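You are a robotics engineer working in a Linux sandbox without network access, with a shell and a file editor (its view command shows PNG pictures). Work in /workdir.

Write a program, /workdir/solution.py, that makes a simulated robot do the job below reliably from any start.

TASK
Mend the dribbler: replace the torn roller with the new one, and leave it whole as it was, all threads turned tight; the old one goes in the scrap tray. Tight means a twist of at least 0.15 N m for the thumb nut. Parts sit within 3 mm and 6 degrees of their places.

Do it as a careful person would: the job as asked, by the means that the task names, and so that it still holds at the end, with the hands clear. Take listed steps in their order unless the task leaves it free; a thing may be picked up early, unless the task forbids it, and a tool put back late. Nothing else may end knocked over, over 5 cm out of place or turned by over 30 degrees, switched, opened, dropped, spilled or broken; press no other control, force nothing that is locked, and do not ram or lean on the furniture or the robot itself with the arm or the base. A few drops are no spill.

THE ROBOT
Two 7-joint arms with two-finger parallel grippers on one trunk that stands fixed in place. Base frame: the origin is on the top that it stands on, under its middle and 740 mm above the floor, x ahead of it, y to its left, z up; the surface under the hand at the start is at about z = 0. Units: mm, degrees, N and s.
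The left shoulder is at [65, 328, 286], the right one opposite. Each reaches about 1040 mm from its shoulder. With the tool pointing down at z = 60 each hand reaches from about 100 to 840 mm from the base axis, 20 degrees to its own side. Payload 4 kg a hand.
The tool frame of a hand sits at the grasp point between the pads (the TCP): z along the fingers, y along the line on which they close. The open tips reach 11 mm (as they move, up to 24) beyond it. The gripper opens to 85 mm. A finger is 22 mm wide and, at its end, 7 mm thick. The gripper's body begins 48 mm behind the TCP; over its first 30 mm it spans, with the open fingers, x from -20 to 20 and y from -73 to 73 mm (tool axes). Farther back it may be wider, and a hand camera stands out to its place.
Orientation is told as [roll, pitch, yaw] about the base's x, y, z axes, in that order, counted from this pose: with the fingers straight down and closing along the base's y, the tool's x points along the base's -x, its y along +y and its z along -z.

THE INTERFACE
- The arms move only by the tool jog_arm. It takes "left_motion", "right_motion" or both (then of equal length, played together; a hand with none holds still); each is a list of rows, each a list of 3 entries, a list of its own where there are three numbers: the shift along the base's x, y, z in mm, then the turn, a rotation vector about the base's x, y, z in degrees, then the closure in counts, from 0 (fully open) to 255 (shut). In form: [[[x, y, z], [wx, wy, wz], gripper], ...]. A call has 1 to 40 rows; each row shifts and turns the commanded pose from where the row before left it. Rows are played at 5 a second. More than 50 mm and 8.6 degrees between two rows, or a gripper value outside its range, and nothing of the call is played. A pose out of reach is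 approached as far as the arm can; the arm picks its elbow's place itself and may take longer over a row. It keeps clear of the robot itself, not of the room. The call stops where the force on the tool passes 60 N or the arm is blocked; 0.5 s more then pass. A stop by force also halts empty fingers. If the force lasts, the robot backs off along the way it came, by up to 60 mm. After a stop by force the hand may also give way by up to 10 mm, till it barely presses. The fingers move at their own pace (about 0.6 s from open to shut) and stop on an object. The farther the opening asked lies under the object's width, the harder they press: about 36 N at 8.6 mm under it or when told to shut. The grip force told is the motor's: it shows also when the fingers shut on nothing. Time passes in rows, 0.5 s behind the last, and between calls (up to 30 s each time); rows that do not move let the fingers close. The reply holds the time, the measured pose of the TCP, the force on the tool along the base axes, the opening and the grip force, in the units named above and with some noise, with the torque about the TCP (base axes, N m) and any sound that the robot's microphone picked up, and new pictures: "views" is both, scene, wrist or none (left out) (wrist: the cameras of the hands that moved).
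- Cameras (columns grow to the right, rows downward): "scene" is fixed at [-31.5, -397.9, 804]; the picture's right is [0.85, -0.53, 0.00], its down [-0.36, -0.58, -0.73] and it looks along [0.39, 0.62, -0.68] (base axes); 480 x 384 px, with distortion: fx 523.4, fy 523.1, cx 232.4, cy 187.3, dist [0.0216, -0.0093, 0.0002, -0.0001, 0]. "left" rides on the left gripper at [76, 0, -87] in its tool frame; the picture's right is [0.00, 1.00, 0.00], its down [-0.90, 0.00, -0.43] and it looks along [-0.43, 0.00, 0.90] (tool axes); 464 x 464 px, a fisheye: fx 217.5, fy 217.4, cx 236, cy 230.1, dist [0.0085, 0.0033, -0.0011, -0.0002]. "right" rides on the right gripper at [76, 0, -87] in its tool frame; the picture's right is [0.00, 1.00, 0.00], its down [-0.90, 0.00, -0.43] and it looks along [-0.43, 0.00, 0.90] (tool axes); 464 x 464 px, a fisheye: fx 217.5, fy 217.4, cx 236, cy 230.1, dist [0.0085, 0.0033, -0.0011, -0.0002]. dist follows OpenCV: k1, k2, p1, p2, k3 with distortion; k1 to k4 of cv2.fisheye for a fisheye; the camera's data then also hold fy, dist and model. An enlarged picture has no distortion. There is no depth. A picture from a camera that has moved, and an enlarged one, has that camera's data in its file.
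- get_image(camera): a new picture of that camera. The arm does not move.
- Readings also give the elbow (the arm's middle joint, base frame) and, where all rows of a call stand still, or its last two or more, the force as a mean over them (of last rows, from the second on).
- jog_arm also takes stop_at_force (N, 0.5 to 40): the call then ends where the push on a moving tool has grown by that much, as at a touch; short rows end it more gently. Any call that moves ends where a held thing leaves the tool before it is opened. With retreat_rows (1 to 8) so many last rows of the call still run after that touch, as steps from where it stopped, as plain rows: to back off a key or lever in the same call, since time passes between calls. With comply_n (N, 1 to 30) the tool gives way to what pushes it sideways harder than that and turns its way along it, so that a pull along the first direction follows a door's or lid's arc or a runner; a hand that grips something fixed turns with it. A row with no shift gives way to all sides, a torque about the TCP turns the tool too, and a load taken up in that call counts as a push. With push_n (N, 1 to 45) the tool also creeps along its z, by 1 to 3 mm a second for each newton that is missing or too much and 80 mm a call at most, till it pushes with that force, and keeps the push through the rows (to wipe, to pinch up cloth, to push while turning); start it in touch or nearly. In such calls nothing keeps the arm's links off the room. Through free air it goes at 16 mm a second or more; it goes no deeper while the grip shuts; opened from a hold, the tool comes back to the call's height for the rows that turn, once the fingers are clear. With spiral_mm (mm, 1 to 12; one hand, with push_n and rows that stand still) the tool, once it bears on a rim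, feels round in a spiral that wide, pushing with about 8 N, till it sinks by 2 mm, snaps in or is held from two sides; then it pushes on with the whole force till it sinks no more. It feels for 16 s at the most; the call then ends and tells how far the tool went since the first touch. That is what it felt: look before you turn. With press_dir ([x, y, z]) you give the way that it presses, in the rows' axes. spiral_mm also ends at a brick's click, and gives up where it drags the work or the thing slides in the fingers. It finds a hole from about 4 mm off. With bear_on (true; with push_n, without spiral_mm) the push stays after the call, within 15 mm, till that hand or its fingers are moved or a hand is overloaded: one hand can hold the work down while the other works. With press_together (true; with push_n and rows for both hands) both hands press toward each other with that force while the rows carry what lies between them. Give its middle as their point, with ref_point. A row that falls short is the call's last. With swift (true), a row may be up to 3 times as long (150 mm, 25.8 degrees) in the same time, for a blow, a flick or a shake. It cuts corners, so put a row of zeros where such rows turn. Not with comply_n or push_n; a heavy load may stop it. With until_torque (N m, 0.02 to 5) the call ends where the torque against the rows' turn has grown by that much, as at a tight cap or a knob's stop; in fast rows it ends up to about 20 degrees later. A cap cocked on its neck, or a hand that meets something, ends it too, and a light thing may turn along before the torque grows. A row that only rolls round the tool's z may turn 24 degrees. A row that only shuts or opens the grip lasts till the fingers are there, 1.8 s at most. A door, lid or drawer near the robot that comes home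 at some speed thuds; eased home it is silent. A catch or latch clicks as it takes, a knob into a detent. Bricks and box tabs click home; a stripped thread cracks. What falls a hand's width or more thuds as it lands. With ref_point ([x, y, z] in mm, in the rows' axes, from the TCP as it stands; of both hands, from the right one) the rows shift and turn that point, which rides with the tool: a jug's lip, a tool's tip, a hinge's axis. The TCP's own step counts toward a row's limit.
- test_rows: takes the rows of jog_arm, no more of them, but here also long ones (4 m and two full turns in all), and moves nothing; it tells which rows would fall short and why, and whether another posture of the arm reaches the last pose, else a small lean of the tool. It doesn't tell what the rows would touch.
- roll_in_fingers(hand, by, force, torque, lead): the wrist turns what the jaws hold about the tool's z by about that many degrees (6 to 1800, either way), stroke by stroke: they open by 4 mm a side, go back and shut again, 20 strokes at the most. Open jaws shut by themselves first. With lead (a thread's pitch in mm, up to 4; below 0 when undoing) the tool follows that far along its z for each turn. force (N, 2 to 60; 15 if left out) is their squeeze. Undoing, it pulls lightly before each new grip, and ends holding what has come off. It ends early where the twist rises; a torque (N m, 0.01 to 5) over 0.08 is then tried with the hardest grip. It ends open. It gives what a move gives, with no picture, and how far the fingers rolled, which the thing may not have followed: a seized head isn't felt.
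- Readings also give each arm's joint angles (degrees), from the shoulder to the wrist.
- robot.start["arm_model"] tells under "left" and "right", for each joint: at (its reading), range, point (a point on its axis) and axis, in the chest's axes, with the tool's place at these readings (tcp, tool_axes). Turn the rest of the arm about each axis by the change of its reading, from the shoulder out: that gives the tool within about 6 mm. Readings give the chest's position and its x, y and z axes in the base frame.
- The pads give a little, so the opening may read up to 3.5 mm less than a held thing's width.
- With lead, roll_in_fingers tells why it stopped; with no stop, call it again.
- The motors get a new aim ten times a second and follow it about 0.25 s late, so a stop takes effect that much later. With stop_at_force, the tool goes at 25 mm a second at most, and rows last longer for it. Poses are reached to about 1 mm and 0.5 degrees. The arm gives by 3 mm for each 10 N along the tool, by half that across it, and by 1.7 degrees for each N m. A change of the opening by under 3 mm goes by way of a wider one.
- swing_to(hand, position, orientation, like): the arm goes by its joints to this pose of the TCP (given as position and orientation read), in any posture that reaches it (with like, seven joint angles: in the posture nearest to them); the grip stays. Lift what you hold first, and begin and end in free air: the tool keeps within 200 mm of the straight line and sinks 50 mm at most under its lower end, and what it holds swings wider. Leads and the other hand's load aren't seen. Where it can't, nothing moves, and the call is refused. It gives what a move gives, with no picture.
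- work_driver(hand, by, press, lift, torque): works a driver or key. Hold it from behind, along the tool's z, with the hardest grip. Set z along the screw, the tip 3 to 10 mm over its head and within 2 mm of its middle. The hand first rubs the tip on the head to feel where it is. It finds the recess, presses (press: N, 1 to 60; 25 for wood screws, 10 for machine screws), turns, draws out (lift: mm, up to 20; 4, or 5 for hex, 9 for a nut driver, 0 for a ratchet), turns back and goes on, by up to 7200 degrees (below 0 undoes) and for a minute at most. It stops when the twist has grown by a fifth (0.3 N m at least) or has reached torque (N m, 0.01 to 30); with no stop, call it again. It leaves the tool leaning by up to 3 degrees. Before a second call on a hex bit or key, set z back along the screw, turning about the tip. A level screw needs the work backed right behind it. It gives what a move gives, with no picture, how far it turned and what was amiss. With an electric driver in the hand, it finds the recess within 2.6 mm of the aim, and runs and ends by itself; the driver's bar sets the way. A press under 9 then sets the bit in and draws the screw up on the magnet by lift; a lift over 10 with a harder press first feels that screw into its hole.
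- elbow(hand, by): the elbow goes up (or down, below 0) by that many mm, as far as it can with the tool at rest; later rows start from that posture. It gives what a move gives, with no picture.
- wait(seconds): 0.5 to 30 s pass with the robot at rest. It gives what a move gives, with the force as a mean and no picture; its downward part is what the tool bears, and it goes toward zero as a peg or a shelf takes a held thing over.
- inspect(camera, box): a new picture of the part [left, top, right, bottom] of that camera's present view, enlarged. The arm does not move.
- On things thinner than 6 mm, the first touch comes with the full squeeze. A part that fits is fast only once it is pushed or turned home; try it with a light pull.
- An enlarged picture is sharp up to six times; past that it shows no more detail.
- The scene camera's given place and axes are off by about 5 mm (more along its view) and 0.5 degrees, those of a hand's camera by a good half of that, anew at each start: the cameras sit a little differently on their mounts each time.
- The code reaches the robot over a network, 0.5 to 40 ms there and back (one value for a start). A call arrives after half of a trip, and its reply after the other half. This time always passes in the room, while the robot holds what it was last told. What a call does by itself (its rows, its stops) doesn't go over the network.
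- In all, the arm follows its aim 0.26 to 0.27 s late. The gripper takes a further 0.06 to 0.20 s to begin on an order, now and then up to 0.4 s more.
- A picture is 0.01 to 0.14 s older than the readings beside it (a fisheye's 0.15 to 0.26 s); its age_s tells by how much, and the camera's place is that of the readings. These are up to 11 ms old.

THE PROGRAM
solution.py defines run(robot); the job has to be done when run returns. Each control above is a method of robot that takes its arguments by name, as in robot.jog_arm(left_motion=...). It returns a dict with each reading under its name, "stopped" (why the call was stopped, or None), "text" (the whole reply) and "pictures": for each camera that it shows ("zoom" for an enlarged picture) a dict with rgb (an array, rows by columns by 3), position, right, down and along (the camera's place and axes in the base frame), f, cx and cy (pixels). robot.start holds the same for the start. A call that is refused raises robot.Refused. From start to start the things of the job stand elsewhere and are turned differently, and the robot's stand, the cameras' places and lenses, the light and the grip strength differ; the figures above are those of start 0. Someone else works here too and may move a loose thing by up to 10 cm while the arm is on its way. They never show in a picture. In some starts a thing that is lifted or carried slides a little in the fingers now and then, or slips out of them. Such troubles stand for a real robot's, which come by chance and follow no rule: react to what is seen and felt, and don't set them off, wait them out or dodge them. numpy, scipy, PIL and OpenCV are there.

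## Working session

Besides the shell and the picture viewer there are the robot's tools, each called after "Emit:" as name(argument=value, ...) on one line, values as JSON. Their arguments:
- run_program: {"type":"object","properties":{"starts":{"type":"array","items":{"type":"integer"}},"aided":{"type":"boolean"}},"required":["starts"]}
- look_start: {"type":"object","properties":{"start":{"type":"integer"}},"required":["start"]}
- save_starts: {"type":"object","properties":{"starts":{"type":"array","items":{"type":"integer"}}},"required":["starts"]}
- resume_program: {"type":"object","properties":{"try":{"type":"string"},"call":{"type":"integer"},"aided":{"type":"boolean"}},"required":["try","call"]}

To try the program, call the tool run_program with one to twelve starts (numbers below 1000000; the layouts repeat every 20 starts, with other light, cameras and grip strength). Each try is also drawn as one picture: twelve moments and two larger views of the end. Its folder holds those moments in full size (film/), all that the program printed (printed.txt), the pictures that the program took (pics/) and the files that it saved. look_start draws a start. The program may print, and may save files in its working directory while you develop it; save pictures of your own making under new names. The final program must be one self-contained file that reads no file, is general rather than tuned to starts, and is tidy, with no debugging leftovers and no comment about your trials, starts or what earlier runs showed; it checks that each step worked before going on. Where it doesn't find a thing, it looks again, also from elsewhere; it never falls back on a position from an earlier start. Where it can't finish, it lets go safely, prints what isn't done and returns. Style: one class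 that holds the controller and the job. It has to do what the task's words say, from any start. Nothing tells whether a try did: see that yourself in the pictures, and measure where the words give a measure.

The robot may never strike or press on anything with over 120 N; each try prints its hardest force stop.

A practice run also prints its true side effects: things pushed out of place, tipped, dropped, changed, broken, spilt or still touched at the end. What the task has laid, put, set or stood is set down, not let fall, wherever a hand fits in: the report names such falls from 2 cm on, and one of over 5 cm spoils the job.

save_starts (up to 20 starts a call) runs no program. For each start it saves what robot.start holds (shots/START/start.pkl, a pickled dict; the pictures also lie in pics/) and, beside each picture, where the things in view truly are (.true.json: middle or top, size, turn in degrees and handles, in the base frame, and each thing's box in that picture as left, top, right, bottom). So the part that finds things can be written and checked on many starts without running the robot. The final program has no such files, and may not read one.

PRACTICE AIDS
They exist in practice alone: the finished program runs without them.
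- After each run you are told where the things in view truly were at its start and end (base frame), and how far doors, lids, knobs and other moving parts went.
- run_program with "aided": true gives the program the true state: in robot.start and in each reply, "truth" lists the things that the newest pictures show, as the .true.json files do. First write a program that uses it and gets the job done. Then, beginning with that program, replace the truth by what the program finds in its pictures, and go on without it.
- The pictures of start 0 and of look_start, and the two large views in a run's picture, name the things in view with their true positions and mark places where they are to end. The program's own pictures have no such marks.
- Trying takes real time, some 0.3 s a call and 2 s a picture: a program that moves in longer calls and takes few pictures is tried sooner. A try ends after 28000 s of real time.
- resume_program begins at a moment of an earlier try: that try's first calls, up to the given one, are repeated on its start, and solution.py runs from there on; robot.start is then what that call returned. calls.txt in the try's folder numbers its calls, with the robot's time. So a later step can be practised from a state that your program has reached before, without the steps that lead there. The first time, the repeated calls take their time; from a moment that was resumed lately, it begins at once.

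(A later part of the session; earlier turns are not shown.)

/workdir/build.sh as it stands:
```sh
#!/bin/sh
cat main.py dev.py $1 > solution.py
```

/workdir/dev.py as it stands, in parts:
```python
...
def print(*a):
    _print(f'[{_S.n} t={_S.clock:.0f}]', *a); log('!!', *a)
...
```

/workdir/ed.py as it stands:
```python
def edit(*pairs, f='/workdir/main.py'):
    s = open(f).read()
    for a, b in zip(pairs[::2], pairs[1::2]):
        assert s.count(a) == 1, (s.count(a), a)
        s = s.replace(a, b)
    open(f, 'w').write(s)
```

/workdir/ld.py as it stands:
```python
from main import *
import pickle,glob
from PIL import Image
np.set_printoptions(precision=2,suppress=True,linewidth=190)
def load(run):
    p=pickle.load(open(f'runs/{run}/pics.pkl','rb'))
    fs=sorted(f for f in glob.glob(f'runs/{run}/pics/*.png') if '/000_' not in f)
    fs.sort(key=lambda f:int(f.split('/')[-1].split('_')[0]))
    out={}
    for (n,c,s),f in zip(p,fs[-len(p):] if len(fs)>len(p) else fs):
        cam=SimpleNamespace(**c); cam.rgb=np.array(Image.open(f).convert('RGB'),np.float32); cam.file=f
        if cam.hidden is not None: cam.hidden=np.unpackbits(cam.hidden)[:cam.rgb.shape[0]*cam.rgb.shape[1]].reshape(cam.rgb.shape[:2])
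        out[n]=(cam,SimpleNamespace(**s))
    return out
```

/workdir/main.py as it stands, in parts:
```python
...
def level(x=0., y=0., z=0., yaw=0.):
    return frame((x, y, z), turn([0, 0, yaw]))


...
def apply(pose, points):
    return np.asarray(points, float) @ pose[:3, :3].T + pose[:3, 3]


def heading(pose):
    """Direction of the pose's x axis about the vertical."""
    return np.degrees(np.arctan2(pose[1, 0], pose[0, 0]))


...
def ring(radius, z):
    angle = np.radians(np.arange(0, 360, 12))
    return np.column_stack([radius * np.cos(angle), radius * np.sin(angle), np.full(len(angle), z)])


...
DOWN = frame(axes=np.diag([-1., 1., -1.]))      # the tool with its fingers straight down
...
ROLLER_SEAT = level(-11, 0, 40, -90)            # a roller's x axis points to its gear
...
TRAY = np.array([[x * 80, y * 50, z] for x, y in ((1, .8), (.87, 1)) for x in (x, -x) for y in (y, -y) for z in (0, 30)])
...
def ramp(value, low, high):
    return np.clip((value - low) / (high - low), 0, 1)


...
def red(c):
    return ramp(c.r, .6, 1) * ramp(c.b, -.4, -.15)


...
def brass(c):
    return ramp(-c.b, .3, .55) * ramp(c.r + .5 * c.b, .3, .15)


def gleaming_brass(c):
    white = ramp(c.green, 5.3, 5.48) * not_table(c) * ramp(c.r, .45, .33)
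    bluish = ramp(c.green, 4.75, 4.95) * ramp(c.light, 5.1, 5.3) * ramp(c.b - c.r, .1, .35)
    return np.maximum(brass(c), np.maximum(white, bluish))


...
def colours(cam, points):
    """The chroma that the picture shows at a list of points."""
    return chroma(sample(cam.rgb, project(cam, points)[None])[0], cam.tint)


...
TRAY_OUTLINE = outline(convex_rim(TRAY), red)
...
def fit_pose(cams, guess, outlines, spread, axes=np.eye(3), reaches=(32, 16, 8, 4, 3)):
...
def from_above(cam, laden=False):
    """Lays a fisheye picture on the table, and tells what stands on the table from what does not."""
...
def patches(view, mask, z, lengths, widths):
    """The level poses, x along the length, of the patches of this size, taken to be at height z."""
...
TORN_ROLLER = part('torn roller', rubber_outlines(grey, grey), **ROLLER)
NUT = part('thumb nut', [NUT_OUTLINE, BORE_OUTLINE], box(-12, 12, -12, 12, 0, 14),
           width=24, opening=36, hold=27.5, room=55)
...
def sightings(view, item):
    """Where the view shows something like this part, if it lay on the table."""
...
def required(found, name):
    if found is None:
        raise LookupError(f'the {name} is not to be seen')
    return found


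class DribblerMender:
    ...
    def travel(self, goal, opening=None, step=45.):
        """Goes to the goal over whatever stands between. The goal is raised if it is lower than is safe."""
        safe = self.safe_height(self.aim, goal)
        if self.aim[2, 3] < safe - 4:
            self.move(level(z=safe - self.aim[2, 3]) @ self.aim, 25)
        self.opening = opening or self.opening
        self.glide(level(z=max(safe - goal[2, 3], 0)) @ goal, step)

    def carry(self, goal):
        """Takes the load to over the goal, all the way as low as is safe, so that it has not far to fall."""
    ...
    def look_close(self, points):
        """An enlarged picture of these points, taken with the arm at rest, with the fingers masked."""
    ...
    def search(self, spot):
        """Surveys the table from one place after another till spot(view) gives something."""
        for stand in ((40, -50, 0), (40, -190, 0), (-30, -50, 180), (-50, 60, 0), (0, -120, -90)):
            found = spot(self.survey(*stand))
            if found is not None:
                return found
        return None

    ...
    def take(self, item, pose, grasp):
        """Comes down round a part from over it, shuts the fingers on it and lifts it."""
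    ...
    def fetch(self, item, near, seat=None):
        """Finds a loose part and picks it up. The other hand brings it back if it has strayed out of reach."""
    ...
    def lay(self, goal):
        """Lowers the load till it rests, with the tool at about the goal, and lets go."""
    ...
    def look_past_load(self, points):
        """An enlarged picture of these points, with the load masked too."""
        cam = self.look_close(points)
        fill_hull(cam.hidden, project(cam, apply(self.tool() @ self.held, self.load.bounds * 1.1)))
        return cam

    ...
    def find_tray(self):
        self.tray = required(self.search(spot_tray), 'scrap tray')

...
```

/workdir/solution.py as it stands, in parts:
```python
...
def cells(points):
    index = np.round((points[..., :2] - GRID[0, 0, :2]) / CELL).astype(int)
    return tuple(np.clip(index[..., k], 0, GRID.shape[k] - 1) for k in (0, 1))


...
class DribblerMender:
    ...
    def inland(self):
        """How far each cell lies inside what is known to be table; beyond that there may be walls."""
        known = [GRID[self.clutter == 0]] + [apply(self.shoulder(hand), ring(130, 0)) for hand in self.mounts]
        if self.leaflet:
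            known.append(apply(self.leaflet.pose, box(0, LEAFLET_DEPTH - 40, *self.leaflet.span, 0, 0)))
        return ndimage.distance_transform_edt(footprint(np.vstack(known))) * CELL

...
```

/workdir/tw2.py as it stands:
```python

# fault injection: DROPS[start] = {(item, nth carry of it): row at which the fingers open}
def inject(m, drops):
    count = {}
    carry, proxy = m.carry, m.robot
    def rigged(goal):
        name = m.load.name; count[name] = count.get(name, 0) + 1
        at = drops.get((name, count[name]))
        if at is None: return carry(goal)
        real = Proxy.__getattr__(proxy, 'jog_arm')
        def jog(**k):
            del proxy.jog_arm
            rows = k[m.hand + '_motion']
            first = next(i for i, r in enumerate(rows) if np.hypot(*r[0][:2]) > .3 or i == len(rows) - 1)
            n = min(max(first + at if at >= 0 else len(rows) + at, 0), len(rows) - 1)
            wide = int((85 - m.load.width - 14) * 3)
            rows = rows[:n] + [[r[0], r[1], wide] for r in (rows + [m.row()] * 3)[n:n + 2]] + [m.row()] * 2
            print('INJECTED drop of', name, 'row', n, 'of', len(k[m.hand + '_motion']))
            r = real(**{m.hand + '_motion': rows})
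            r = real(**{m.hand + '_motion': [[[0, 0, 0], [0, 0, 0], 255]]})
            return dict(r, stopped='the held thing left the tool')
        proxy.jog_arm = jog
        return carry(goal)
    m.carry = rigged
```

View /workdir/m.png

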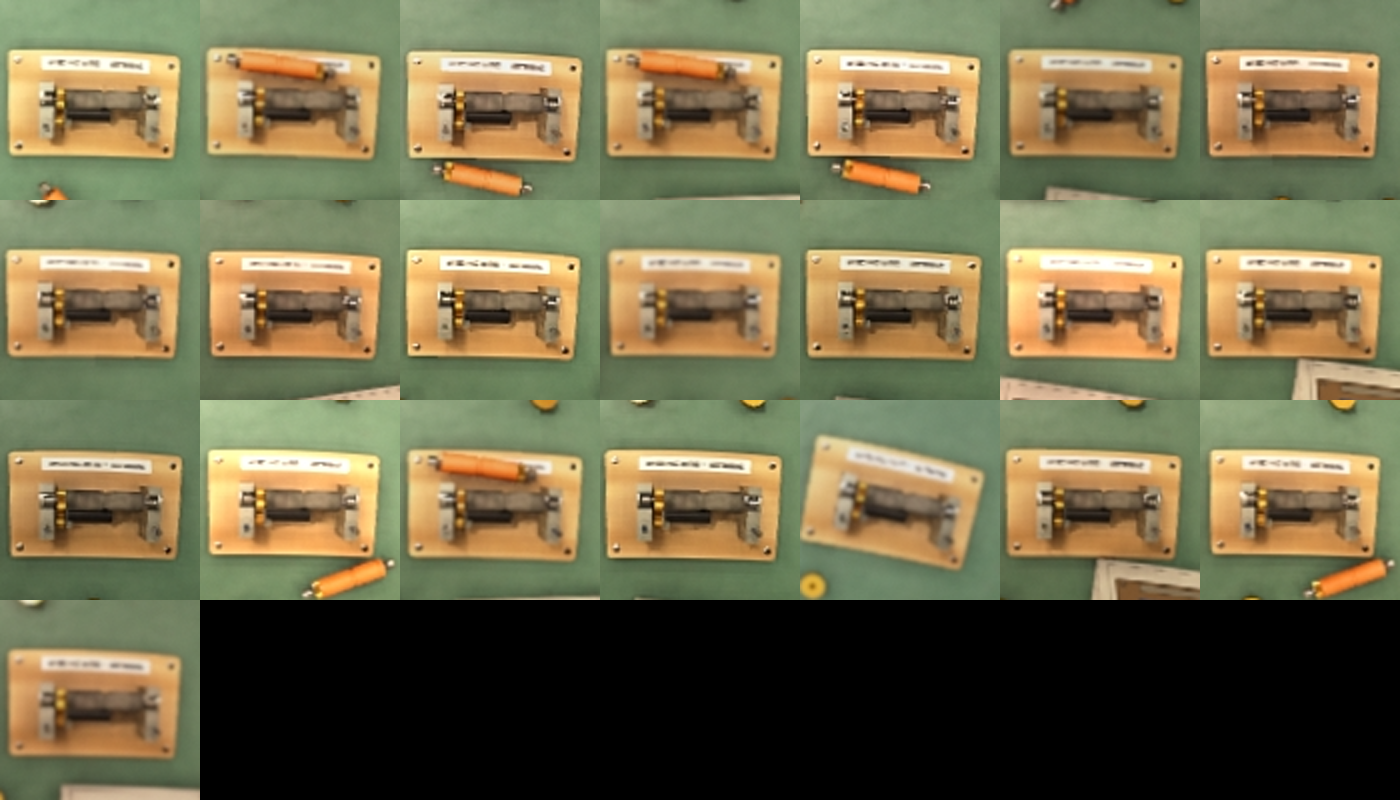

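```bash
cd /workdir && cat > e6.py <<'EOF'
from ed import edit
edit('''    return ramp(np.hypot(c.r - .23, c.b - .22), .27, .1)
''','''    return ramp(np.hypot(c.r - .3, c.b - .07), .27, .12) * ramp(c.light, 5.35, 5.15)
''',
'''    masks = (~view.bare, ndimage.binary_closing(brass(c) > .5), ndimage.binary_closing(gleaming_brass(c) > .5))
    return [p @ level(z=-9) for mask in masks for p in patches(view, mask, 9, (19, 42), (11, 38))]
''','''    masks = ~view.bare, ndimage.binary_closing(brass(c) > .5)
    return [p @ level(z=-9) for mask in masks for p in patches(view, mask, 9, (19, 42), (11, 38))
            if gleaming_brass(colours(view.cam, apply(p, ring(5, 0)))).mean() > .25]
''',
'''def spot_tray(view):
    return next(iter(patches(view, red(view.c) > .5, 25, (140, 190), (82, 128))), None)
''','''def spot_tray(view):
    return next((p @ level(z=-25) for p in patches(view, red(view.c) > .5, 25, (140, 190), (82, 128))), None)


def is_empty(cam, tray):
    floor = apply(tray, [[x, y, 12] for x in range(-30, 31, 4) for y in range(-38, 39, 2)])
    return red(colours(cam, floor)).mean() > .9
''',
'''    def find_tray(self):
        self.tray = required(self.search(spot_tray), 'scrap tray')

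    def take_torn_roller(self):
        """Takes it from its seat or, if the fingers find nothing there, from wherever it lies."""
        pose = self.dribbler @ ROLLER_SEAT
        grasp = min((pose @ level(z=TORN_ROLLER.hold, yaw=yaw) @ DOWN for yaw in (0, 180)), key=self.strain)
        self.travel(level(z=45) @ grasp, TORN_ROLLER.opening)
        try:
            self.take(TORN_ROLLER, pose, grasp)
        except LookupError:
            self.fetch(TORN_ROLLER, self.dribbler)

    def scrap_torn_roller(self):
        self.find_tray()
        if not self.load:
            self.take_torn_roller()
        lying = [level(*self.tray[:2, 3], 13, heading(self.tray) + yaw) @ inv(self.held) for yaw in (0, 180)]
        goal = min(lying, key=self.strain)
        self.carry(goal)
        tray = level(z=-self.tray[2, 3]) @ self.tray
        cam = self.look_past_load(apply(tray, TRAY))
        moved, quality = fit_pose([cam], tray, [TRAY_OUTLINE], [10, 10, .01, .01, .01, 8])
        if quality < .4:
            raise LookupError('the scrap tray has moved')
        goal = moved @ inv(tray) @ goal
        self.lay(goal)
        floor = apply(moved, [[x, y, 12] for x in range(-30, 31, 4) for y in range(-36, 37, 2)])
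        if red(colours(self.look_close(floor), floor)).mean() > .88:
            raise LookupError('the torn roller is not in the scrap tray')
''','''    def take_torn_roller(self):
        """Takes it from its seat or, if the fingers find nothing there, from wherever it lies."""
        pose = self.dribbler @ ROLLER_SEAT
        grasp = min((pose @ level(z=TORN_ROLLER.hold, yaw=yaw) @ DOWN for yaw in (0, 180)), key=self.strain)
        self.travel(level(z=45) @ grasp, TORN_ROLLER.opening)
        try:
            self.take(TORN_ROLLER, pose, grasp)
        except LookupError:
            self.fetch(TORN_ROLLER, self.dribbler)

    def scrap_torn_roller(self):
        tray = required(self.search(spot_tray), 'scrap tray')
        if not self.load:
            if self.roller_out and not is_empty(self.view.cam, tray):
                return
            self.take_torn_roller()
            self.roller_out = True
        goal = min((tray @ level(z=13, yaw=yaw) @ inv(self.held) for yaw in (0, 180)), key=self.strain)
        self.carry(goal)
        cam = self.look_past_load(apply(tray, TRAY))
        exact, quality = fit_pose([cam], tray, [TRAY_OUTLINE], [10, 10, .01, .01, .01, 8])
        if quality < .4:
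            raise LookupError('the scrap tray has moved')
        self.lay(exact @ inv(tray) @ goal)
        if is_empty(self.look_close(apply(exact, TRAY)), exact):
            raise LookupError('the torn roller is not in the scrap tray')
''',
'''        self.dribbler = self.tray = self.leaflet = self.view = None
''','''        self.dribbler = self.leaflet = self.view = None
''',
'''        self.covered = True                     # whether the bridge is on
''','''        self.covered = True                     # whether the bridge is on
        self.roller_out = False                 # whether the torn roller has left its seat
''')
EOF
python3 e6.py && sed -i "/_wrap('find_tray'/d" dev.py && cat > t26.py <<'EOF'
from ld import *
N,S=pickle.load(open('set1.pkl','rb'))
A={0:[],1:[]}; from collections import Counter; C=Counter()
for k,(run,n,c,s) in enumerate(S):
    c.rgb=c.rgb.astype(np.float32)
    view=from_above(c)
    tray=spot_tray(view)
    T=[t for t in s.truth if 'torn' in t['name']]
    if tray is not None and T:
        floor = apply(tray, [[x, y, 12] for x in range(-30, 31, 4) for y in range(-38, 39, 2)])
        A[int(T[0]['centre'][2]<20)].append(red(colours(c, floor)).mean())
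    for item,key in ((NUT,'nut'),(TORN_ROLLER,'torn')):
        T=[t for t in s.truth if key in t['name']]
        found=sightings(view,item)
        for p in found:
            def d(t):
                cc=np.array(t['centre']); q=view.eye+(cc-view.eye)*(view.eye[2]-9)/(view.eye[2]-cc[2]); return norm(q[:2]-p[:2,3])
            if T and min(map(d,T))<20: C[key,'true']+=1
            else: C[key,'false']+=1; print(key,run,n,apply(inv(s.dribbler),p[:3,3]).round())
    c.rgb=None
for k,a in A.items(): print(k,len(a),np.percentile(a,[0,2,10,50,90,98,100]))
print(C)
EOF
python3 t26.py | tail -60
cat >> tw2.py <<'EOF'
def TWEAK(m):
    rng = np.random.default_rng(int(m.robot.start['pictures']['right']['rgb'].astype(int).sum()) + SEED)
    keys = [('thumb nut', 1), ('thumb nut', 2), ('thumb nut', 3), ('thumb nut', 4), ('bridge', 1), ('bridge', 2), ('torn roller', 1), ('new roller', 1)]
    p = np.array([1, 1, 1, 1, 2, 2, 4, 3.]); p /= p.sum()
    drops = {keys[k]: int(rng.choice([2, 3, 4, 6, 8, 10, -2, -3, -5])) for k in rng.choice(len(keys), COUNT, replace=False, p=p)}
    print('DROPS', drops)
    inject(m, drops)
SEED, COUNT = 0, 2
EOF
./build.sh tw2.py
```

```text
torn 016_start18 175 [  41. -234.    9.]
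torn 016_start18 200 [ 174. -647.    9.]
torn 016_start18 200 [ 5. 54.  9.]
nut 016_start18 232 [ -7. -33.  -0.]
torn 016_start18 263 [ 177. -644.    9.]
torn 016_start18 337 [  55. -642.    9.]
torn 016_start2 192 [ 4. 55.  9.]
torn 016_start5 6 [ 189. -641.    9.]
torn 016_start5 6 [212. 698.   9.]
torn 016_start5 26 [203. 701.   9.]
nut 016_start5 70 [210. 677.  -0.]
torn 016_start5 70 [216. 695.   9.]
torn 016_start5 70 [ 186. -642.    9.]
torn 016_start5 119 [215. 697.   9.]
torn 016_start5 142 [212. 694.   9.]
torn 016_start5 142 [ 205. -643.    9.]
torn 016_start5 158 [211. 697.   9.]
torn 016_start5 158 [-2. 54.  9.]
torn 016_start5 160 [ 184. -643.    9.]
torn 016_start5 160 [ 4. 69.  9.]
torn 016_start5 160 [  4. -33.   9.]
torn 016_start5 235 [207. 695.   9.]
torn 016_start5 251 [210. 698.   9.]
torn 016_start5 251 [ 189. -638.    9.]
nut 016_start5 264 [218. 676.   0.]
torn 016_start5 264 [207. 693.   9.]
torn 016_start5 264 [ 189. -643.    9.]
nut 016_start5 340 [216. 676.   0.]
torn 016_start5 340 [  83. -644.    9.]
torn 016_start8 28 [ 187. -642.    9.]
torn 016_start8 72 [ 143. -642.    9.]
nut 016_start8 116 [203. 679.  -0.]
nut 016_start8 155 [212. 677.   0.]
torn 016_start8 155 [184. 697.   9.]
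torn 016_start8 155 [ 174. -645.    9.]
nut 016_start8 168 [213. 678.   0.]
torn 016_start8 168 [ 193. -647.    9.]
nut 016_start8 197 [ -8. -33.   0.]
nut 016_start8 302 [210. 676.   0.]
torn 016_start9 6 [ 175. -642.    9.]
torn 016_start9 6 [  77. -644.    9.]
torn 016_start9 70 [ 184. -644.    9.]
torn 016_start9 70 [  94. -647.    9.]
torn 016_start9 114 [ 174. -646.    9.]
torn 016_start9 137 [ 168. -636.    9.]
torn 016_start9 153 [ 174. -645.    9.]
torn 016_start9 153 [ 6. 53.  9.]
torn 016_start9 185 [ 176. -642.    9.]
torn 016_start9 213 [  73. -648.    9.]
torn 016_start9 303 [  96. -650.    9.]
torn 016_start9 303 [   5. -644.    9.]
nut 017_start0 7 [213. 675.   0.]
nut 017_start0 28 [233. 680.   0.]
torn 017_start0 83 [211. 693.   9.]
torn 017_start12 6 [ -45. -647.    9.]
torn 017_start5 6 [207. 702.   9.]
torn 017_start5 26 [211. 695.   9.]
0 123 [0.74 0.84 1.   1.   1.   1.   1.  ]
1 130 [0.48 0.54 0.77 0.78 0.79 0.8  0.8 ]
Counter({('nut', 'true'): 818, ('torn', 'false'): 273, ('torn', 'true'): 129, ('nut', 'false'): 52})
```

```bash
cd /workdir && cat > e7.py <<'EOF'
from ed import edit
edit('''patches(view, body, 9, (52, 105), (11, 28))''','''patches(view, body, 9, (60, 105), (11, 28))''',
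'''        found = sightings(view, item)
        for stud''','''        inland = self.inland()
        found = [pose for pose in sightings(view, item) if inland[cells(pose[:3, 3])] > 40]
        for stud''')
EOF
python3 e7.py && ./build.sh tw2.py && python3 -c "import ast;ast.parse(open('solution.py').read())"
```

```text
(no output)
```

Emit:
run_program(starts=[0,1,2,3,4,6,7,11], aided=true)

```text
start 0: the program ran to its end; ended at 790 s after 402 calls; force stops 0; side effects: none; picture: runs/018_start0/film.png
truly, at the start (base frame, mm): new roller middle [471.0, 82.0, 9.0], turned 40.0 degrees; bearing bridge middle [360.0, 100.0, 58.0], turned -90.0 degrees; thumb nut middle [372.0, 146.0, 62.0], turned -90.0 degrees; thumb nut middle [372.0, 54.0, 62.0], turned -90.0 degrees; torn roller middle [349.0, 100.0, 40.0], turned -90.0 degrees; scrap top [445.0, -135.0, 4.0], turned -90.0 degrees; roller rest middle [300.0, -90.0, 6.0], turned -90.0 degrees; scrap tray middle [445.0, -135.0, 15.0], turned -90.0 degrees; leaflet middle [612.0, 301.0, 133.0], turned -91.0 degrees
truly, at the end (base frame, mm): new roller middle [349.0, 101.0, 40.0], turned -90.0 degrees; bearing bridge middle [360.0, 99.0, 58.0], turned -90.0 degrees; thumb nut middle [372.0, 146.0, 62.0], turned -120.0 degrees; thumb nut middle [372.0, 54.0, 62.0], turned -119.0 degrees; torn roller middle [445.0, -135.0, 13.0], turned -90.0 degrees; scrap top [445.0, -135.0, 4.0], turned -90.0 degrees; leaflet middle [612.0, 301.0, 133.0], turned -91.0 degrees; roller rest middle [300.0, -90.0, 6.0], turned -90.0 degrees; scrap tray middle [445.0, -135.0, 15.0], turned -90.0 degrees
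[0 t=0] DROPS {('torn roller', 1): 6, ('thumb nut', 1): 4}
[61 t=136] INJECTED drop of thumb nut row 7 of 11
[63 t=142] Trying again: the thumb nut slipped out of the fingers.
[161 t=333] INJECTED drop of torn roller row 9 of 19
[163 t=338] Trying again: the torn roller slipped out of the fingers.
[400 t=788] The dribbler is mended.
[402 t=790] end

start 1: the program ran to its end; ended at 818 s after 422 calls; force stops 0; side effects: none; picture: runs/018_start1/film.png
truly, at the start (base frame, mm): new roller middle [228.0, 89.0, 9.0], turned 142.0 degrees; bearing bridge middle [360.0, 100.0, 58.0], turned -90.0 degrees; thumb nut middle [372.0, 146.0, 62.0], turned -90.0 degrees; thumb nut middle [372.0, 54.0, 62.0], turned -90.0 degrees; torn roller middle [349.0, 100.0, 40.0], turned -90.0 degrees; scrap top [445.0, -135.0, 4.0], turned -90.0 degrees; leaflet middle [560.0, 250.0, 133.0], turned -98.0 degrees; scrap tray middle [445.0, -135.0, 15.0], turned -90.0 degrees; roller rest middle [183.0, -25.0, 6.0], turned -99.0 degrees
truly, at the end (base frame, mm): new roller middle [349.0, 100.0, 40.0], turned -90.0 degrees; bearing bridge middle [359.0, 100.0, 58.0], turned -90.0 degrees; thumb nut middle [372.0, 146.0, 62.0], turned -143.0 degrees; thumb nut middle [372.0, 54.0, 62.0], turned -123.0 degrees; torn roller middle [446.0, -136.0, 13.0], turned -89.0 degrees; scrap top [446.0, -136.0, 4.0], turned -89.0 degrees; leaflet middle [560.0, 250.0, 133.0], turned -98.0 degrees; roller rest middle [183.0, -25.0, 6.0], turned -99.0 degrees; scrap tray middle [446.0, -136.0, 15.0], turned -89.0 degrees
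[0 t=0] DROPS {('torn roller', 1): 6, ('bridge', 2): 8}
[145 t=315] INJECTED drop of torn roller row 9 of 19
[147 t=320] Trying again: the torn roller slipped out of the fingers.
[227 t=449] INJECTED drop of bridge row 10 of 17
[229 t=454] Trying again: the bridge slipped out of the fingers.
[420 t=815] The dribbler is mended.
[422 t=818] end

start 2: the program ran to its end; ended at 827 s after 411 calls; force stops 0; side effects: none; picture: runs/018_start2/film.png
truly, at the start (base frame, mm): new roller middle [382.0, 10.0, 9.0], turned 153.0 degrees; bearing bridge middle [325.0, -99.0, 58.0], turned -45.0 degrees; thumb nut middle [301.0, -58.0, 62.0], turned -45.0 degrees; thumb nut middle [366.0, -123.0, 62.0], turned -45.0 degrees; torn roller middle [318.0, -107.0, 40.0], turned -45.0 degrees; scrap top [552.0, -205.0, 4.0], turned -45.0 degrees; leaflet middle [424.0, 151.0, 133.0], turned -51.0 degrees; roller rest middle [417.0, -276.0, 6.0], turned -45.0 degrees; scrap tray middle [552.0, -205.0, 15.0], turned -45.0 degrees
truly, at the end (base frame, mm): new roller middle [317.0, -106.0, 40.0], turned -45.0 degrees; bearing bridge middle [324.0, -99.0, 58.0], turned -45.0 degrees; thumb nut middle [301.0, -58.0, 62.0], turned 147.0 degrees; thumb nut middle [366.0, -123.0, 62.0], turned 175.0 degrees; torn roller middle [556.0, -204.0, 13.0], turned -46.0 degrees; scrap top [552.0, -205.0, 4.0], turned -45.0 degrees; leaflet middle [424.0, 151.0, 133.0], turned -51.0 degrees; roller rest middle [417.0, -276.0, 6.0], turned -45.0 degrees; scrap tray middle [552.0, -205.0, 15.0], turned -45.0 degrees
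[0 t=0] DROPS {('new roller', 1): 4, ('torn roller', 1): -5}
[150 t=342] INJECTED drop of torn roller row 14 of 19
[152 t=348] Trying again: the torn roller slipped out of the fingers.
[201 t=423] INJECTED drop of new roller row 6 of 25
[203 t=429] Trying again: the new roller slipped out of the fingers.
[409 t=824] The dribbler is mended.
[411 t=826] end

start 3: the program ran to its end; ended at 792 s after 391 calls; force stops 0; side effects: none; picture: runs/018_start3/film.png
truly, at the start (base frame, mm): new roller middle [425.0, 90.0, 9.0], turned -101.0 degrees; bearing bridge middle [360.0, 100.0, 58.0], turned -90.0 degrees; thumb nut middle [372.0, 146.0, 62.0], turned -90.0 degrees; thumb nut middle [372.0, 54.0, 62.0], turned -90.0 degrees; torn roller middle [349.0, 100.0, 40.0], turned -90.0 degrees; scrap top [445.0, -135.0, 4.0], turned -90.0 degrees; leaflet middle [586.0, 190.0, 133.0], turned -83.0 degrees; scrap tray middle [445.0, -135.0, 15.0], turned -90.0 degrees; roller rest middle [300.0, -90.0, 6.0], turned -90.0 degrees
truly, at the end (base frame, mm): new roller middle [349.0, 100.0, 40.0], turned -90.0 degrees; bearing bridge middle [360.0, 100.0, 58.0], turned -90.0 degrees; thumb nut middle [372.0, 146.0, 62.0], turned -118.0 degrees; thumb nut middle [372.0, 54.0, 62.0], turned -122.0 degrees; torn roller middle [443.0, -134.0, 13.0], turned -90.0 degrees; scrap top [445.0, -135.0, 4.0], turned -90.0 degrees; leaflet middle [586.0, 190.0, 133.0], turned -83.0 degrees; roller rest middle [300.0, -90.0, 6.0], turned -90.0 degrees; scrap tray middle [445.0, -135.0, 15.0], turned -90.0 degrees
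[0 t=0] DROPS {('bridge', 1): -2, ('new roller', 1): 8}
[129 t=281] INJECTED drop of bridge row 15 of 17
[131 t=288] Trying again: the bridge slipped out of the fingers.
[165 t=342] INJECTED drop of new roller row 10 of 12
[167 t=350] Trying again: the new roller slipped out of the fingers.
[245 t=473] Trying again: the fingers did not get the thumb nut.
[389 t=789] The dribbler is mended.
[391 t=792] end

start 4: the program ran to its end; ended at 830 s after 421 calls; force stops 0; side effects: none; picture: runs/018_start4/film.png
truly, at the start (base frame, mm): new roller middle [244.0, 30.0, 9.0], turned -95.0 degrees; bearing bridge middle [360.0, 100.0, 58.0], turned -90.0 degrees; thumb nut middle [372.0, 146.0, 62.0], turned -90.0 degrees; thumb nut middle [372.0, 54.0, 62.0], turned -90.0 degrees; torn roller middle [349.0, 100.0, 40.0], turned -90.0 degrees; scrap top [445.0, -135.0, 4.0], turned -90.0 degrees; scrap tray middle [445.0, -135.0, 15.0], turned -90.0 degrees; leaflet middle [552.0, 204.0, 133.0], turned -98.0 degrees; roller rest middle [300.0, -90.0, 6.0], turned -90.0 degrees
truly, at the end (base frame, mm): new roller middle [349.0, 100.0, 40.0], turned -90.0 degrees; bearing bridge middle [359.0, 101.0, 58.0], turned -90.0 degrees; thumb nut middle [372.0, 146.0, 62.0], turned -143.0 degrees; thumb nut middle [372.0, 54.0, 62.0], turned -154.0 degrees; torn roller middle [442.0, -134.0, 13.0], turned -90.0 degrees; scrap top [445.0, -135.0, 4.0], turned -90.0 degrees; leaflet middle [552.0, 204.0, 133.0], turned -98.0 degrees; roller rest middle [300.0, -90.0, 6.0], turned -90.0 degrees; scrap tray middle [445.0, -135.0, 15.0], turned -90.0 degrees
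[0 t=0] DROPS {('new roller', 1): 6, ('bridge', 1): -5}
[134 t=288] INJECTED drop of bridge row 12 of 17
[136 t=295] Trying again: the bridge slipped out of the fingers.
[172 t=351] INJECTED drop of new roller row 8 of 11
[174 t=356] Trying again: the new roller slipped out of the fingers.
[190 t=385] Trying again: the fingers did not get the new roller.
[419 t=827] The dribbler is mended.
[421 t=830] end

start 6: the program ran to its end; ended at 522 s after 253 calls; force stops 0; side effects: dr scrap was pushed out of place; dr torn is still touched; picture: runs/018_start6/film.png
truly, at the start (base frame, mm): new roller middle [426.0, 25.0, 15.0], turned 8.0 degrees; bearing bridge middle [360.0, 100.0, 58.0], turned -90.0 degrees; thumb nut middle [372.0, 146.0, 62.0], turned -90.0 degrees; thumb nut middle [372.0, 54.0, 62.0], turned -90.0 degrees; torn roller middle [349.0, 100.0, 40.0], turned -90.0 degrees; scrap top [445.0, -135.0, 4.0], turned -90.0 degrees; scrap tray middle [445.0, -135.0, 15.0], turned -90.0 degrees; roller rest middle [300.0, -90.0, 6.0], turned -90.0 degrees; leaflet middle [608.0, 244.0, 133.0], turned -84.0 degrees
truly, at the end (base frame, mm): new roller middle [426.0, 25.0, 15.0], turned 7.0 degrees; bearing bridge middle [211.0, 50.0, 13.0], turned -90.0 degrees; thumb nut middle [251.0, 150.0, 7.0], turned -79.0 degrees; thumb nut middle [461.0, 100.0, 7.0], turned -84.0 degrees; torn roller middle [551.0, -86.0, 15.0], turned -90.0 degrees; scrap top [569.0, -544.0, 4.0], turned -79.0 degrees; roller rest middle [300.0, -90.0, 6.0], turned -90.0 degrees; leaflet middle [608.0, 244.0, 133.0], turned -84.0 degrees; scrap tray middle [569.0, -544.0, 15.0], turned -79.0 degrees
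[0 t=0] DROPS {('torn roller', 1): 8, ('new roller', 1): 6}
[142 t=306] INJECTED drop of torn roller row 11 of 19
[147 t=314] Trying again: the scrap tray has moved.
[157 t=334] Trying again: the scrap tray has moved.
[163 t=351] Trying again: the scrap tray has moved.
[169 t=364] Trying again: the scrap tray has moved.
[177 t=378] Trying again: the scrap tray has moved.
[188 t=400] Trying again: the scrap tray is not to be seen.
[198 t=421] Trying again: the scrap tray is not to be seen.
[208 t=441] Trying again: the scrap tray is not to be seen.
[218 t=462] Trying again: the scrap tray is not to be seen.
[228 t=483] Trying again: the scrap tray is not to be seen.
[228 t=483] Stopped: the step failed every time. Not done: put the torn roller in the scrap tray; seat the new roller; put the bridge back; screw the first nut tight; screw the second nut tight.
[253 t=522] The hand could not be taken clear: the torn roller cannot be put down.
[253 t=522] end

start 7: the program ran to its end; ended at 794 s after 405 calls; force stops 0; side effects: none; picture: runs/018_start7/film.png
truly, at the start (base frame, mm): new roller middle [204.0, -78.0, 9.0], turned 53.0 degrees; bearing bridge middle [360.0, 100.0, 58.0], turned -90.0 degrees; thumb nut middle [372.0, 146.0, 62.0], turned -90.0 degrees; thumb nut middle [372.0, 54.0, 62.0], turned -90.0 degrees; torn roller middle [349.0, 100.0, 40.0], turned -90.0 degrees; scrap top [445.0, -135.0, 4.0], turned -90.0 degrees; scrap tray middle [445.0, -135.0, 15.0], turned -90.0 degrees; leaflet middle [580.0, 276.0, 133.0], turned -80.0 degrees; roller rest middle [300.0, -90.0, 6.0], turned -90.0 degrees
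truly, at the end (base frame, mm): new roller middle [349.0, 101.0, 40.0], turned -90.0 degrees; bearing bridge middle [360.0, 100.0, 58.0], turned -90.0 degrees; thumb nut middle [372.0, 146.0, 62.0], turned -106.0 degrees; thumb nut middle [372.0, 54.0, 62.0], turned -125.0 degrees; torn roller middle [444.0, -136.0, 13.0], turned -90.0 degrees; scrap top [445.0, -135.0, 4.0], turned -90.0 degrees; leaflet middle [580.0, 276.0, 133.0], turned -80.0 degrees; roller rest middle [300.0, -90.0, 6.0], turned -90.0 degrees; scrap tray middle [445.0, -135.0, 15.0], turned -90.0 degrees
[0 t=0] DROPS {('thumb nut', 4): -5, ('new roller', 1): 6}
[166 t=345] INJECTED drop of new roller row 9 of 22
[168 t=350] Trying again: the new roller slipped out of the fingers.
[333 t=630] INJECTED drop of thumb nut row 6 of 11
[335 t=635] Trying again: the thumb nut slipped out of the fingers.
[403 t=792] The dribbler is mended.
[405 t=794] end

start 11: the program ran to its end; ended at 707 s after 344 calls; force stops 0; side effects: none; picture: runs/018_start11/film.png
truly, at the start (base frame, mm): new roller middle [461.0, -8.0, 9.0], turned -95.0 degrees; bearing bridge middle [360.0, 100.0, 58.0], turned -90.0 degrees; thumb nut middle [372.0, 146.0, 62.0], turned -90.0 degrees; thumb nut middle [372.0, 54.0, 62.0], turned -90.0 degrees; torn roller middle [349.0, 100.0, 40.0], turned -90.0 degrees; scrap top [173.0, -97.0, 4.0], turned 91.0 degrees; roller rest middle [300.0, -90.0, 6.0], turned -90.0 degrees; leaflet middle [615.0, 177.0, 133.0], turned -88.0 degrees; scrap tray middle [173.0, -97.0, 15.0], turned 91.0 degrees
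truly, at the end (base frame, mm): new roller middle [349.0, 100.0, 40.0], turned -90.0 degrees; bearing bridge middle [360.0, 100.0, 58.0], turned -90.0 degrees; thumb nut middle [372.0, 146.0, 62.0], turned -107.0 degrees; thumb nut middle [372.0, 54.0, 62.0], turned -117.0 degrees; torn roller middle [171.0, -96.0, 13.0], turned -88.0 degrees; scrap top [173.0, -97.0, 4.0], turned 91.0 degrees; leaflet middle [615.0, 177.0, 133.0], turned -88.0 degrees; roller rest middle [300.0, -90.0, 6.0], turned -90.0 degrees; scrap tray middle [173.0, -97.0, 15.0], turned 91.0 degrees
[0 t=0] DROPS {('thumb nut', 2): 10, ('bridge', 1): -2}
[105 t=253] INJECTED drop of thumb nut row 10 of 11
[107 t=260] Trying again: the thumb nut slipped out of the fingers.
[126 t=282] INJECTED drop of bridge row 11 of 13
[128 t=289] Trying again: the bridge slipped out of the fingers.
[342 t=704] The dribbler is mended.
[344 t=707] end
```

```bash
cd /workdir && awk '/#138 /,/#190 /' runs/018_start6/log.txt | cut -c1-230
```

```text
   #138 get_image {'camera': 'right'}
  #139 301 13r  [349.8, 100.1, 115.6] [0.1, -0.1, -90.1] F [-0.1, 0.3, -0.4] M [0.01, 0.01, -0.03] w 31.6 j7 35.3 ez 614 
  > take torn roller [348.99  99.97  40.  ] [  0.     0.   -90.14] [348.99  99.97  57.  ] [  0.     0.   -90.14]
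   #140 304 12r {'stop_at_force': 4} [349.5, 101.6, 55.9] [0.0, -0.2, -90.0] F [0.4, 0.0, 0.3] M [0.0, -0.01, -0.02] w 31.6 j7 35.1 ez 584 
   #141 305 1r  [349.5, 101.5, 55.6] [0.0, -0.2, -90.0] F [-0.1, 0.09, -0.08] M [0.01, 0.02, 0.03] w 17.7 j7 35.1 ez 584 
   #142 306 5r {'stop_at_force': 15} [349.9, 100.0, 80.4] [0.1, -0.1, -90.0] F [0.2, -0.4, -0.5] M [0.0, 0.03, 0.02] w 17.7 j7 35.1 ez 598 
  > carry [ 442.37 -133.66   28.6 ] [ -0.    -0.2  -89.86]
   !! INJECTED drop of torn roller row 11 of 19
   #143 311 15r  [411.2, -56.4, 65.5] [0.0, 0.1, -89.9] F [-0.3, 0.15, 0.09] M [0.01, -0.03, 0.02] w 18.3 j7 53.1 ez 624 
   #144 311 1r  [411.2, -56.4, 65.5] [0.0, 0.1, -89.9] F [-0.28, 0.18, 0.24] M [0.01, 0.0, -0.01] w 18.3 j7 53.1 ez 624 
   #145 313 6r  [441.3, -133.4, 67.6] [0.1, -0.6, -90.0] F [-0.6, 0.1, -0.2] M [-0.01, 0.01, -0.01] w 18.3 j7 62.9 ez 628 
  #146 314 2r  [441.2, -133.1, 67.4] [0.1, -0.6, -89.9] F [-0.19, 0.29, -0.35] M [-0.03, 0.02, 0.05] w 18.3 j7 62.9 ez 628 
  #147 inspect {'camera': 'right', 'box': [125, 117, 349, 342]}
     fit [19.54  5.18  0.   -0.    0.   13.82] 0.03
 !! Trying again: the scrap tray has moved.
 > scrap_torn_roller
  > survey 40 -50 0
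   #148 316 3r  [441.8, -133.4, 116.3] [0.1, -0.6, -89.9] F [0.0, -0.1, -0.1] M [-0.01, -0.01, 0.01] w 18.3 j7 62.6 ez 651 
   #149 319 13r  [399.1, 50.6, 328.9] [0.0, -0.2, -0.1] F [-0.5, 0.2, 0.2] M [0.03, 0.0, 0.02] w 18.3 j7 123.5 ez 653 
   #150 get_image {'camera': 'right'}
  > survey 40 -190 0
   #151 321 5r  [399.1, -90.9, 330.8] [0.0, -0.3, -0.2] F [0.0, -0.2, -0.8] M [-0.03, -0.06, -0.02] w 18.3 j7 138.5 ez 690 
   #152 get_image {'camera': 'right'}
  > survey -30 -50 180
   #153 326 24r  [331.0, 50.4, 329.6] [0.0, -0.3, -179.9] F [0.9, 0.6, -0.2] M [0.02, 0.0, 0.01] w 17.7 j7 -52.4 ez 676 
   #154 get_image {'camera': 'right'}
  > carry [ 474.04 -208.42   28.6 ] [-0.   -0.2  91.51]
   #155 333 27r  [475.1, -207.7, 67.1] [0.0, -0.2, 91.4] F [0.1, 1.7, 1.7] M [-0.04, -0.01, 0.0] w 17.7 j7 -83.1 ez 618 
  #156 334 2r  [475.0, -207.9, 67.0] [0.0, -0.1, 91.4] F [-0.04, 1.57, 2.61] M [-0.05, 0.01, 0.0] w 17.7 j7 -83.1 ez 618 
  #157 inspect {'camera': 'right', 'box': [124, 116, 350, 342]}
     fit [0. 0. 0. 0. 0. 0.] 0.0
 !! Trying again: the scrap tray has moved.
 > scrap_torn_roller
  > survey 40 -50 0
   #158 335 3r  [474.8, -208.5, 116.4] [0.0, -0.2, 91.5] F [0.8, -0.1, -0.2] M [-0.01, -0.02, -0.03] w 17.7 j7 -85.9 ez 641 
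   #159 342 35r  [400.1, 51.0, 329.6] [0.0, -0.2, -0.3] F [0.0, 0.6, -0.2] M [0.01, 0.01, -0.02] w 17.7 j7 117.7 ez 646 
   #160 get_image {'camera': 'right'}
  > carry [ 505.73 -338.34   28.6 ] [ -0.    -0.2  -79.17]
   #161 350 31r  [507.1, -339.9, 67.1] [0.0, -0.1, -79.2] F [-0.4, 0.6, 3.0] M [0.09, 0.04, -0.02] w 17.7 j7 92.2 ez 619 
  #162 351 2r  [507.1, -340.0, 67.0] [0.0, -0.1, -79.2] F [-0.19, 0.97, 2.93] M [0.09, 0.01, 0.01] w 17.7 j7 92.3 ez 619 
  #163 inspect {'camera': 'right', 'box': [120, 114, 347, 341]}
     fit [ 9.93  2.05 -0.   -0.    0.   -3.8 ] 0.08
 !! Trying again: the scrap tray has moved.
 > scrap_torn_roller
  > survey 40 -50 0
   #164 352 3r  [506.4, -339.5, 114.3] [0.0, -0.2, -79.1] F [1.0, -0.7, 0.6] M [-0.03, 0.0, 0.01] w 17.7 j7 93.2 ez 642 
   #165 355 12r  [397.6, 48.9, 330.8] [0.2, -0.1, -0.3] F [0.5, -0.3, 0.2] M [0.03, -0.06, 0.01] w 17.7 j7 117.8 ez 645 
   #166 get_image {'camera': 'right'}
  > carry [ 519.88 -404.63   28.6 ] [ -0.    -0.2  -82.09]
   #167 363 35r  [521.3, -405.3, 67.7] [-0.1, -0.3, -82.2] F [0.6, 0.9, 2.6] M [0.03, 0.02, -0.02] w 17.7 j7 96.4 ez 613 
  #168 364 2r  [521.3, -405.2, 67.5] [-0.1, -0.3, -82.2] F [-0.32, 1.32, 2.94] M [0.05, 0.02, 0.0] w 17.7 j7 96.4 ez 613 
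  #169 inspect {'camera': 'right', 'box': [120, 116, 346, 341]}
     fit [12.95 -0.23  0.   -0.   -0.   -4.65] 0.09
 !! Trying again: the scrap tray has moved.
 > scrap_torn_roller
  > survey 40 -50 0
   #170 365 3r  [522.1, -404.6, 115.5] [-0.1, -0.4, -82.1] F [0.0, -0.5, -0.4] M [-0.01, 0.0, 0.02] w 17.7 j7 97.5 ez 632 
   #171 368 13r  [401.8, 50.0, 331.8] [0.1, 0.2, -0.3] F [0.2, -0.7, 0.4] M [0.0, -0.01, 0.03] w 17.7 j7 117.2 ez 640 
   #172 get_image {'camera': 'right'}
  > survey 40 -190 0
   #173 370 5r  [399.8, -90.5, 330.7] [0.0, 0.2, -0.4] F [0.3, 0.5, -1.2] M [-0.03, -0.02, 0.02] w 17.7 j7 132.0 ez 686 
   #174 get_image {'camera': 'right'}
  > carry [ 521.5  -477.09   28.6 ] [ -0.    -0.2  -87.98]
   #175 378 32r  [521.4, -476.5, 67.0] [-0.1, -0.2, -88.1] F [-0.6, 1.2, 3.0] M [0.02, 0.03, -0.02] w 17.7 j7 101.8 ez 608 
  #176 378 2r  [521.4, -476.4, 66.9] [-0.1, -0.2, -88.1] F [-0.08, 0.88, 2.61] M [0.06, -0.03, 0.0] w 17.7 j7 101.8 ez 608 
  #177 inspect {'camera': 'right', 'box': [123, 118, 348, 343]}
     fit [0. 0. 0. 0. 0. 0.] 0.0
 !! Trying again: the scrap tray has moved.
 > scrap_torn_roller
  > survey 40 -50 0
   #178 380 3r  [522.0, -476.7, 117.1] [-0.2, -0.3, -88.0] F [0.0, 0.6, -0.1] M [0.0, 0.0, -0.04] w 17.7 j7 102.5 ez 627 
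   #179 383 14r  [398.0, 51.6, 328.8] [0.1, -0.2, 0.0] F [0.1, -0.8, -0.4] M [-0.03, 0.0, 0.01] w 17.7 j7 116.6 ez 640 
   #180 get_image {'camera': 'right'}
  > survey 40 -190 0
   #181 385 5r  [399.2, -89.1, 329.5] [0.0, -0.2, -0.1] F [-0.3, -0.3, -0.3] M [-0.01, 0.01, -0.01] w 17.7 j7 132.4 ez 686 
   #182 get_image {'camera': 'right'}
  > survey -30 -50 180
   #183 391 24r  [330.6, 51.0, 329.4] [0.1, 0.0, -179.9] F [-0.3, 0.0, 0.2] M [0.0, 0.0, 0.0] w 17.7 j7 -57.3 ez 675 
   #184 get_image {'camera': 'right'}
  > survey -50 60 0
   #185 397 24r  [309.4, 160.7, 329.7] [0.1, -0.2, -0.2] F [0.0, -0.4, -0.4] M [-0.04, 0.0, -0.01] w 17.7 j7 100.3 ez 610 
   #186 get_image {'camera': 'right'}
  > survey 0 -120 -90
   #187 400 13r  [359.1, -19.4, 329.8] [0.0, 0.0, -90.3] F [-0.5, 0.4, -0.6] M [-0.02, 0.0, 0.01] w 17.7 j7 35.4 ez 686 
   #188 get_image {'camera': 'right'}
 !! Trying again: the scrap tray is not to be seen.
 > scrap_torn_roller
  > survey 40 -50 0
   #189 404 13r  [399.9, 49.8, 328.8] [0.0, 0.0, -0.3] F [-0.2, 0.4, -0.9] M [0.01, -0.01, -0.03] w 17.7 j7 114.4 ez 636 
   #190 get_image {'camera': 'right'}
```

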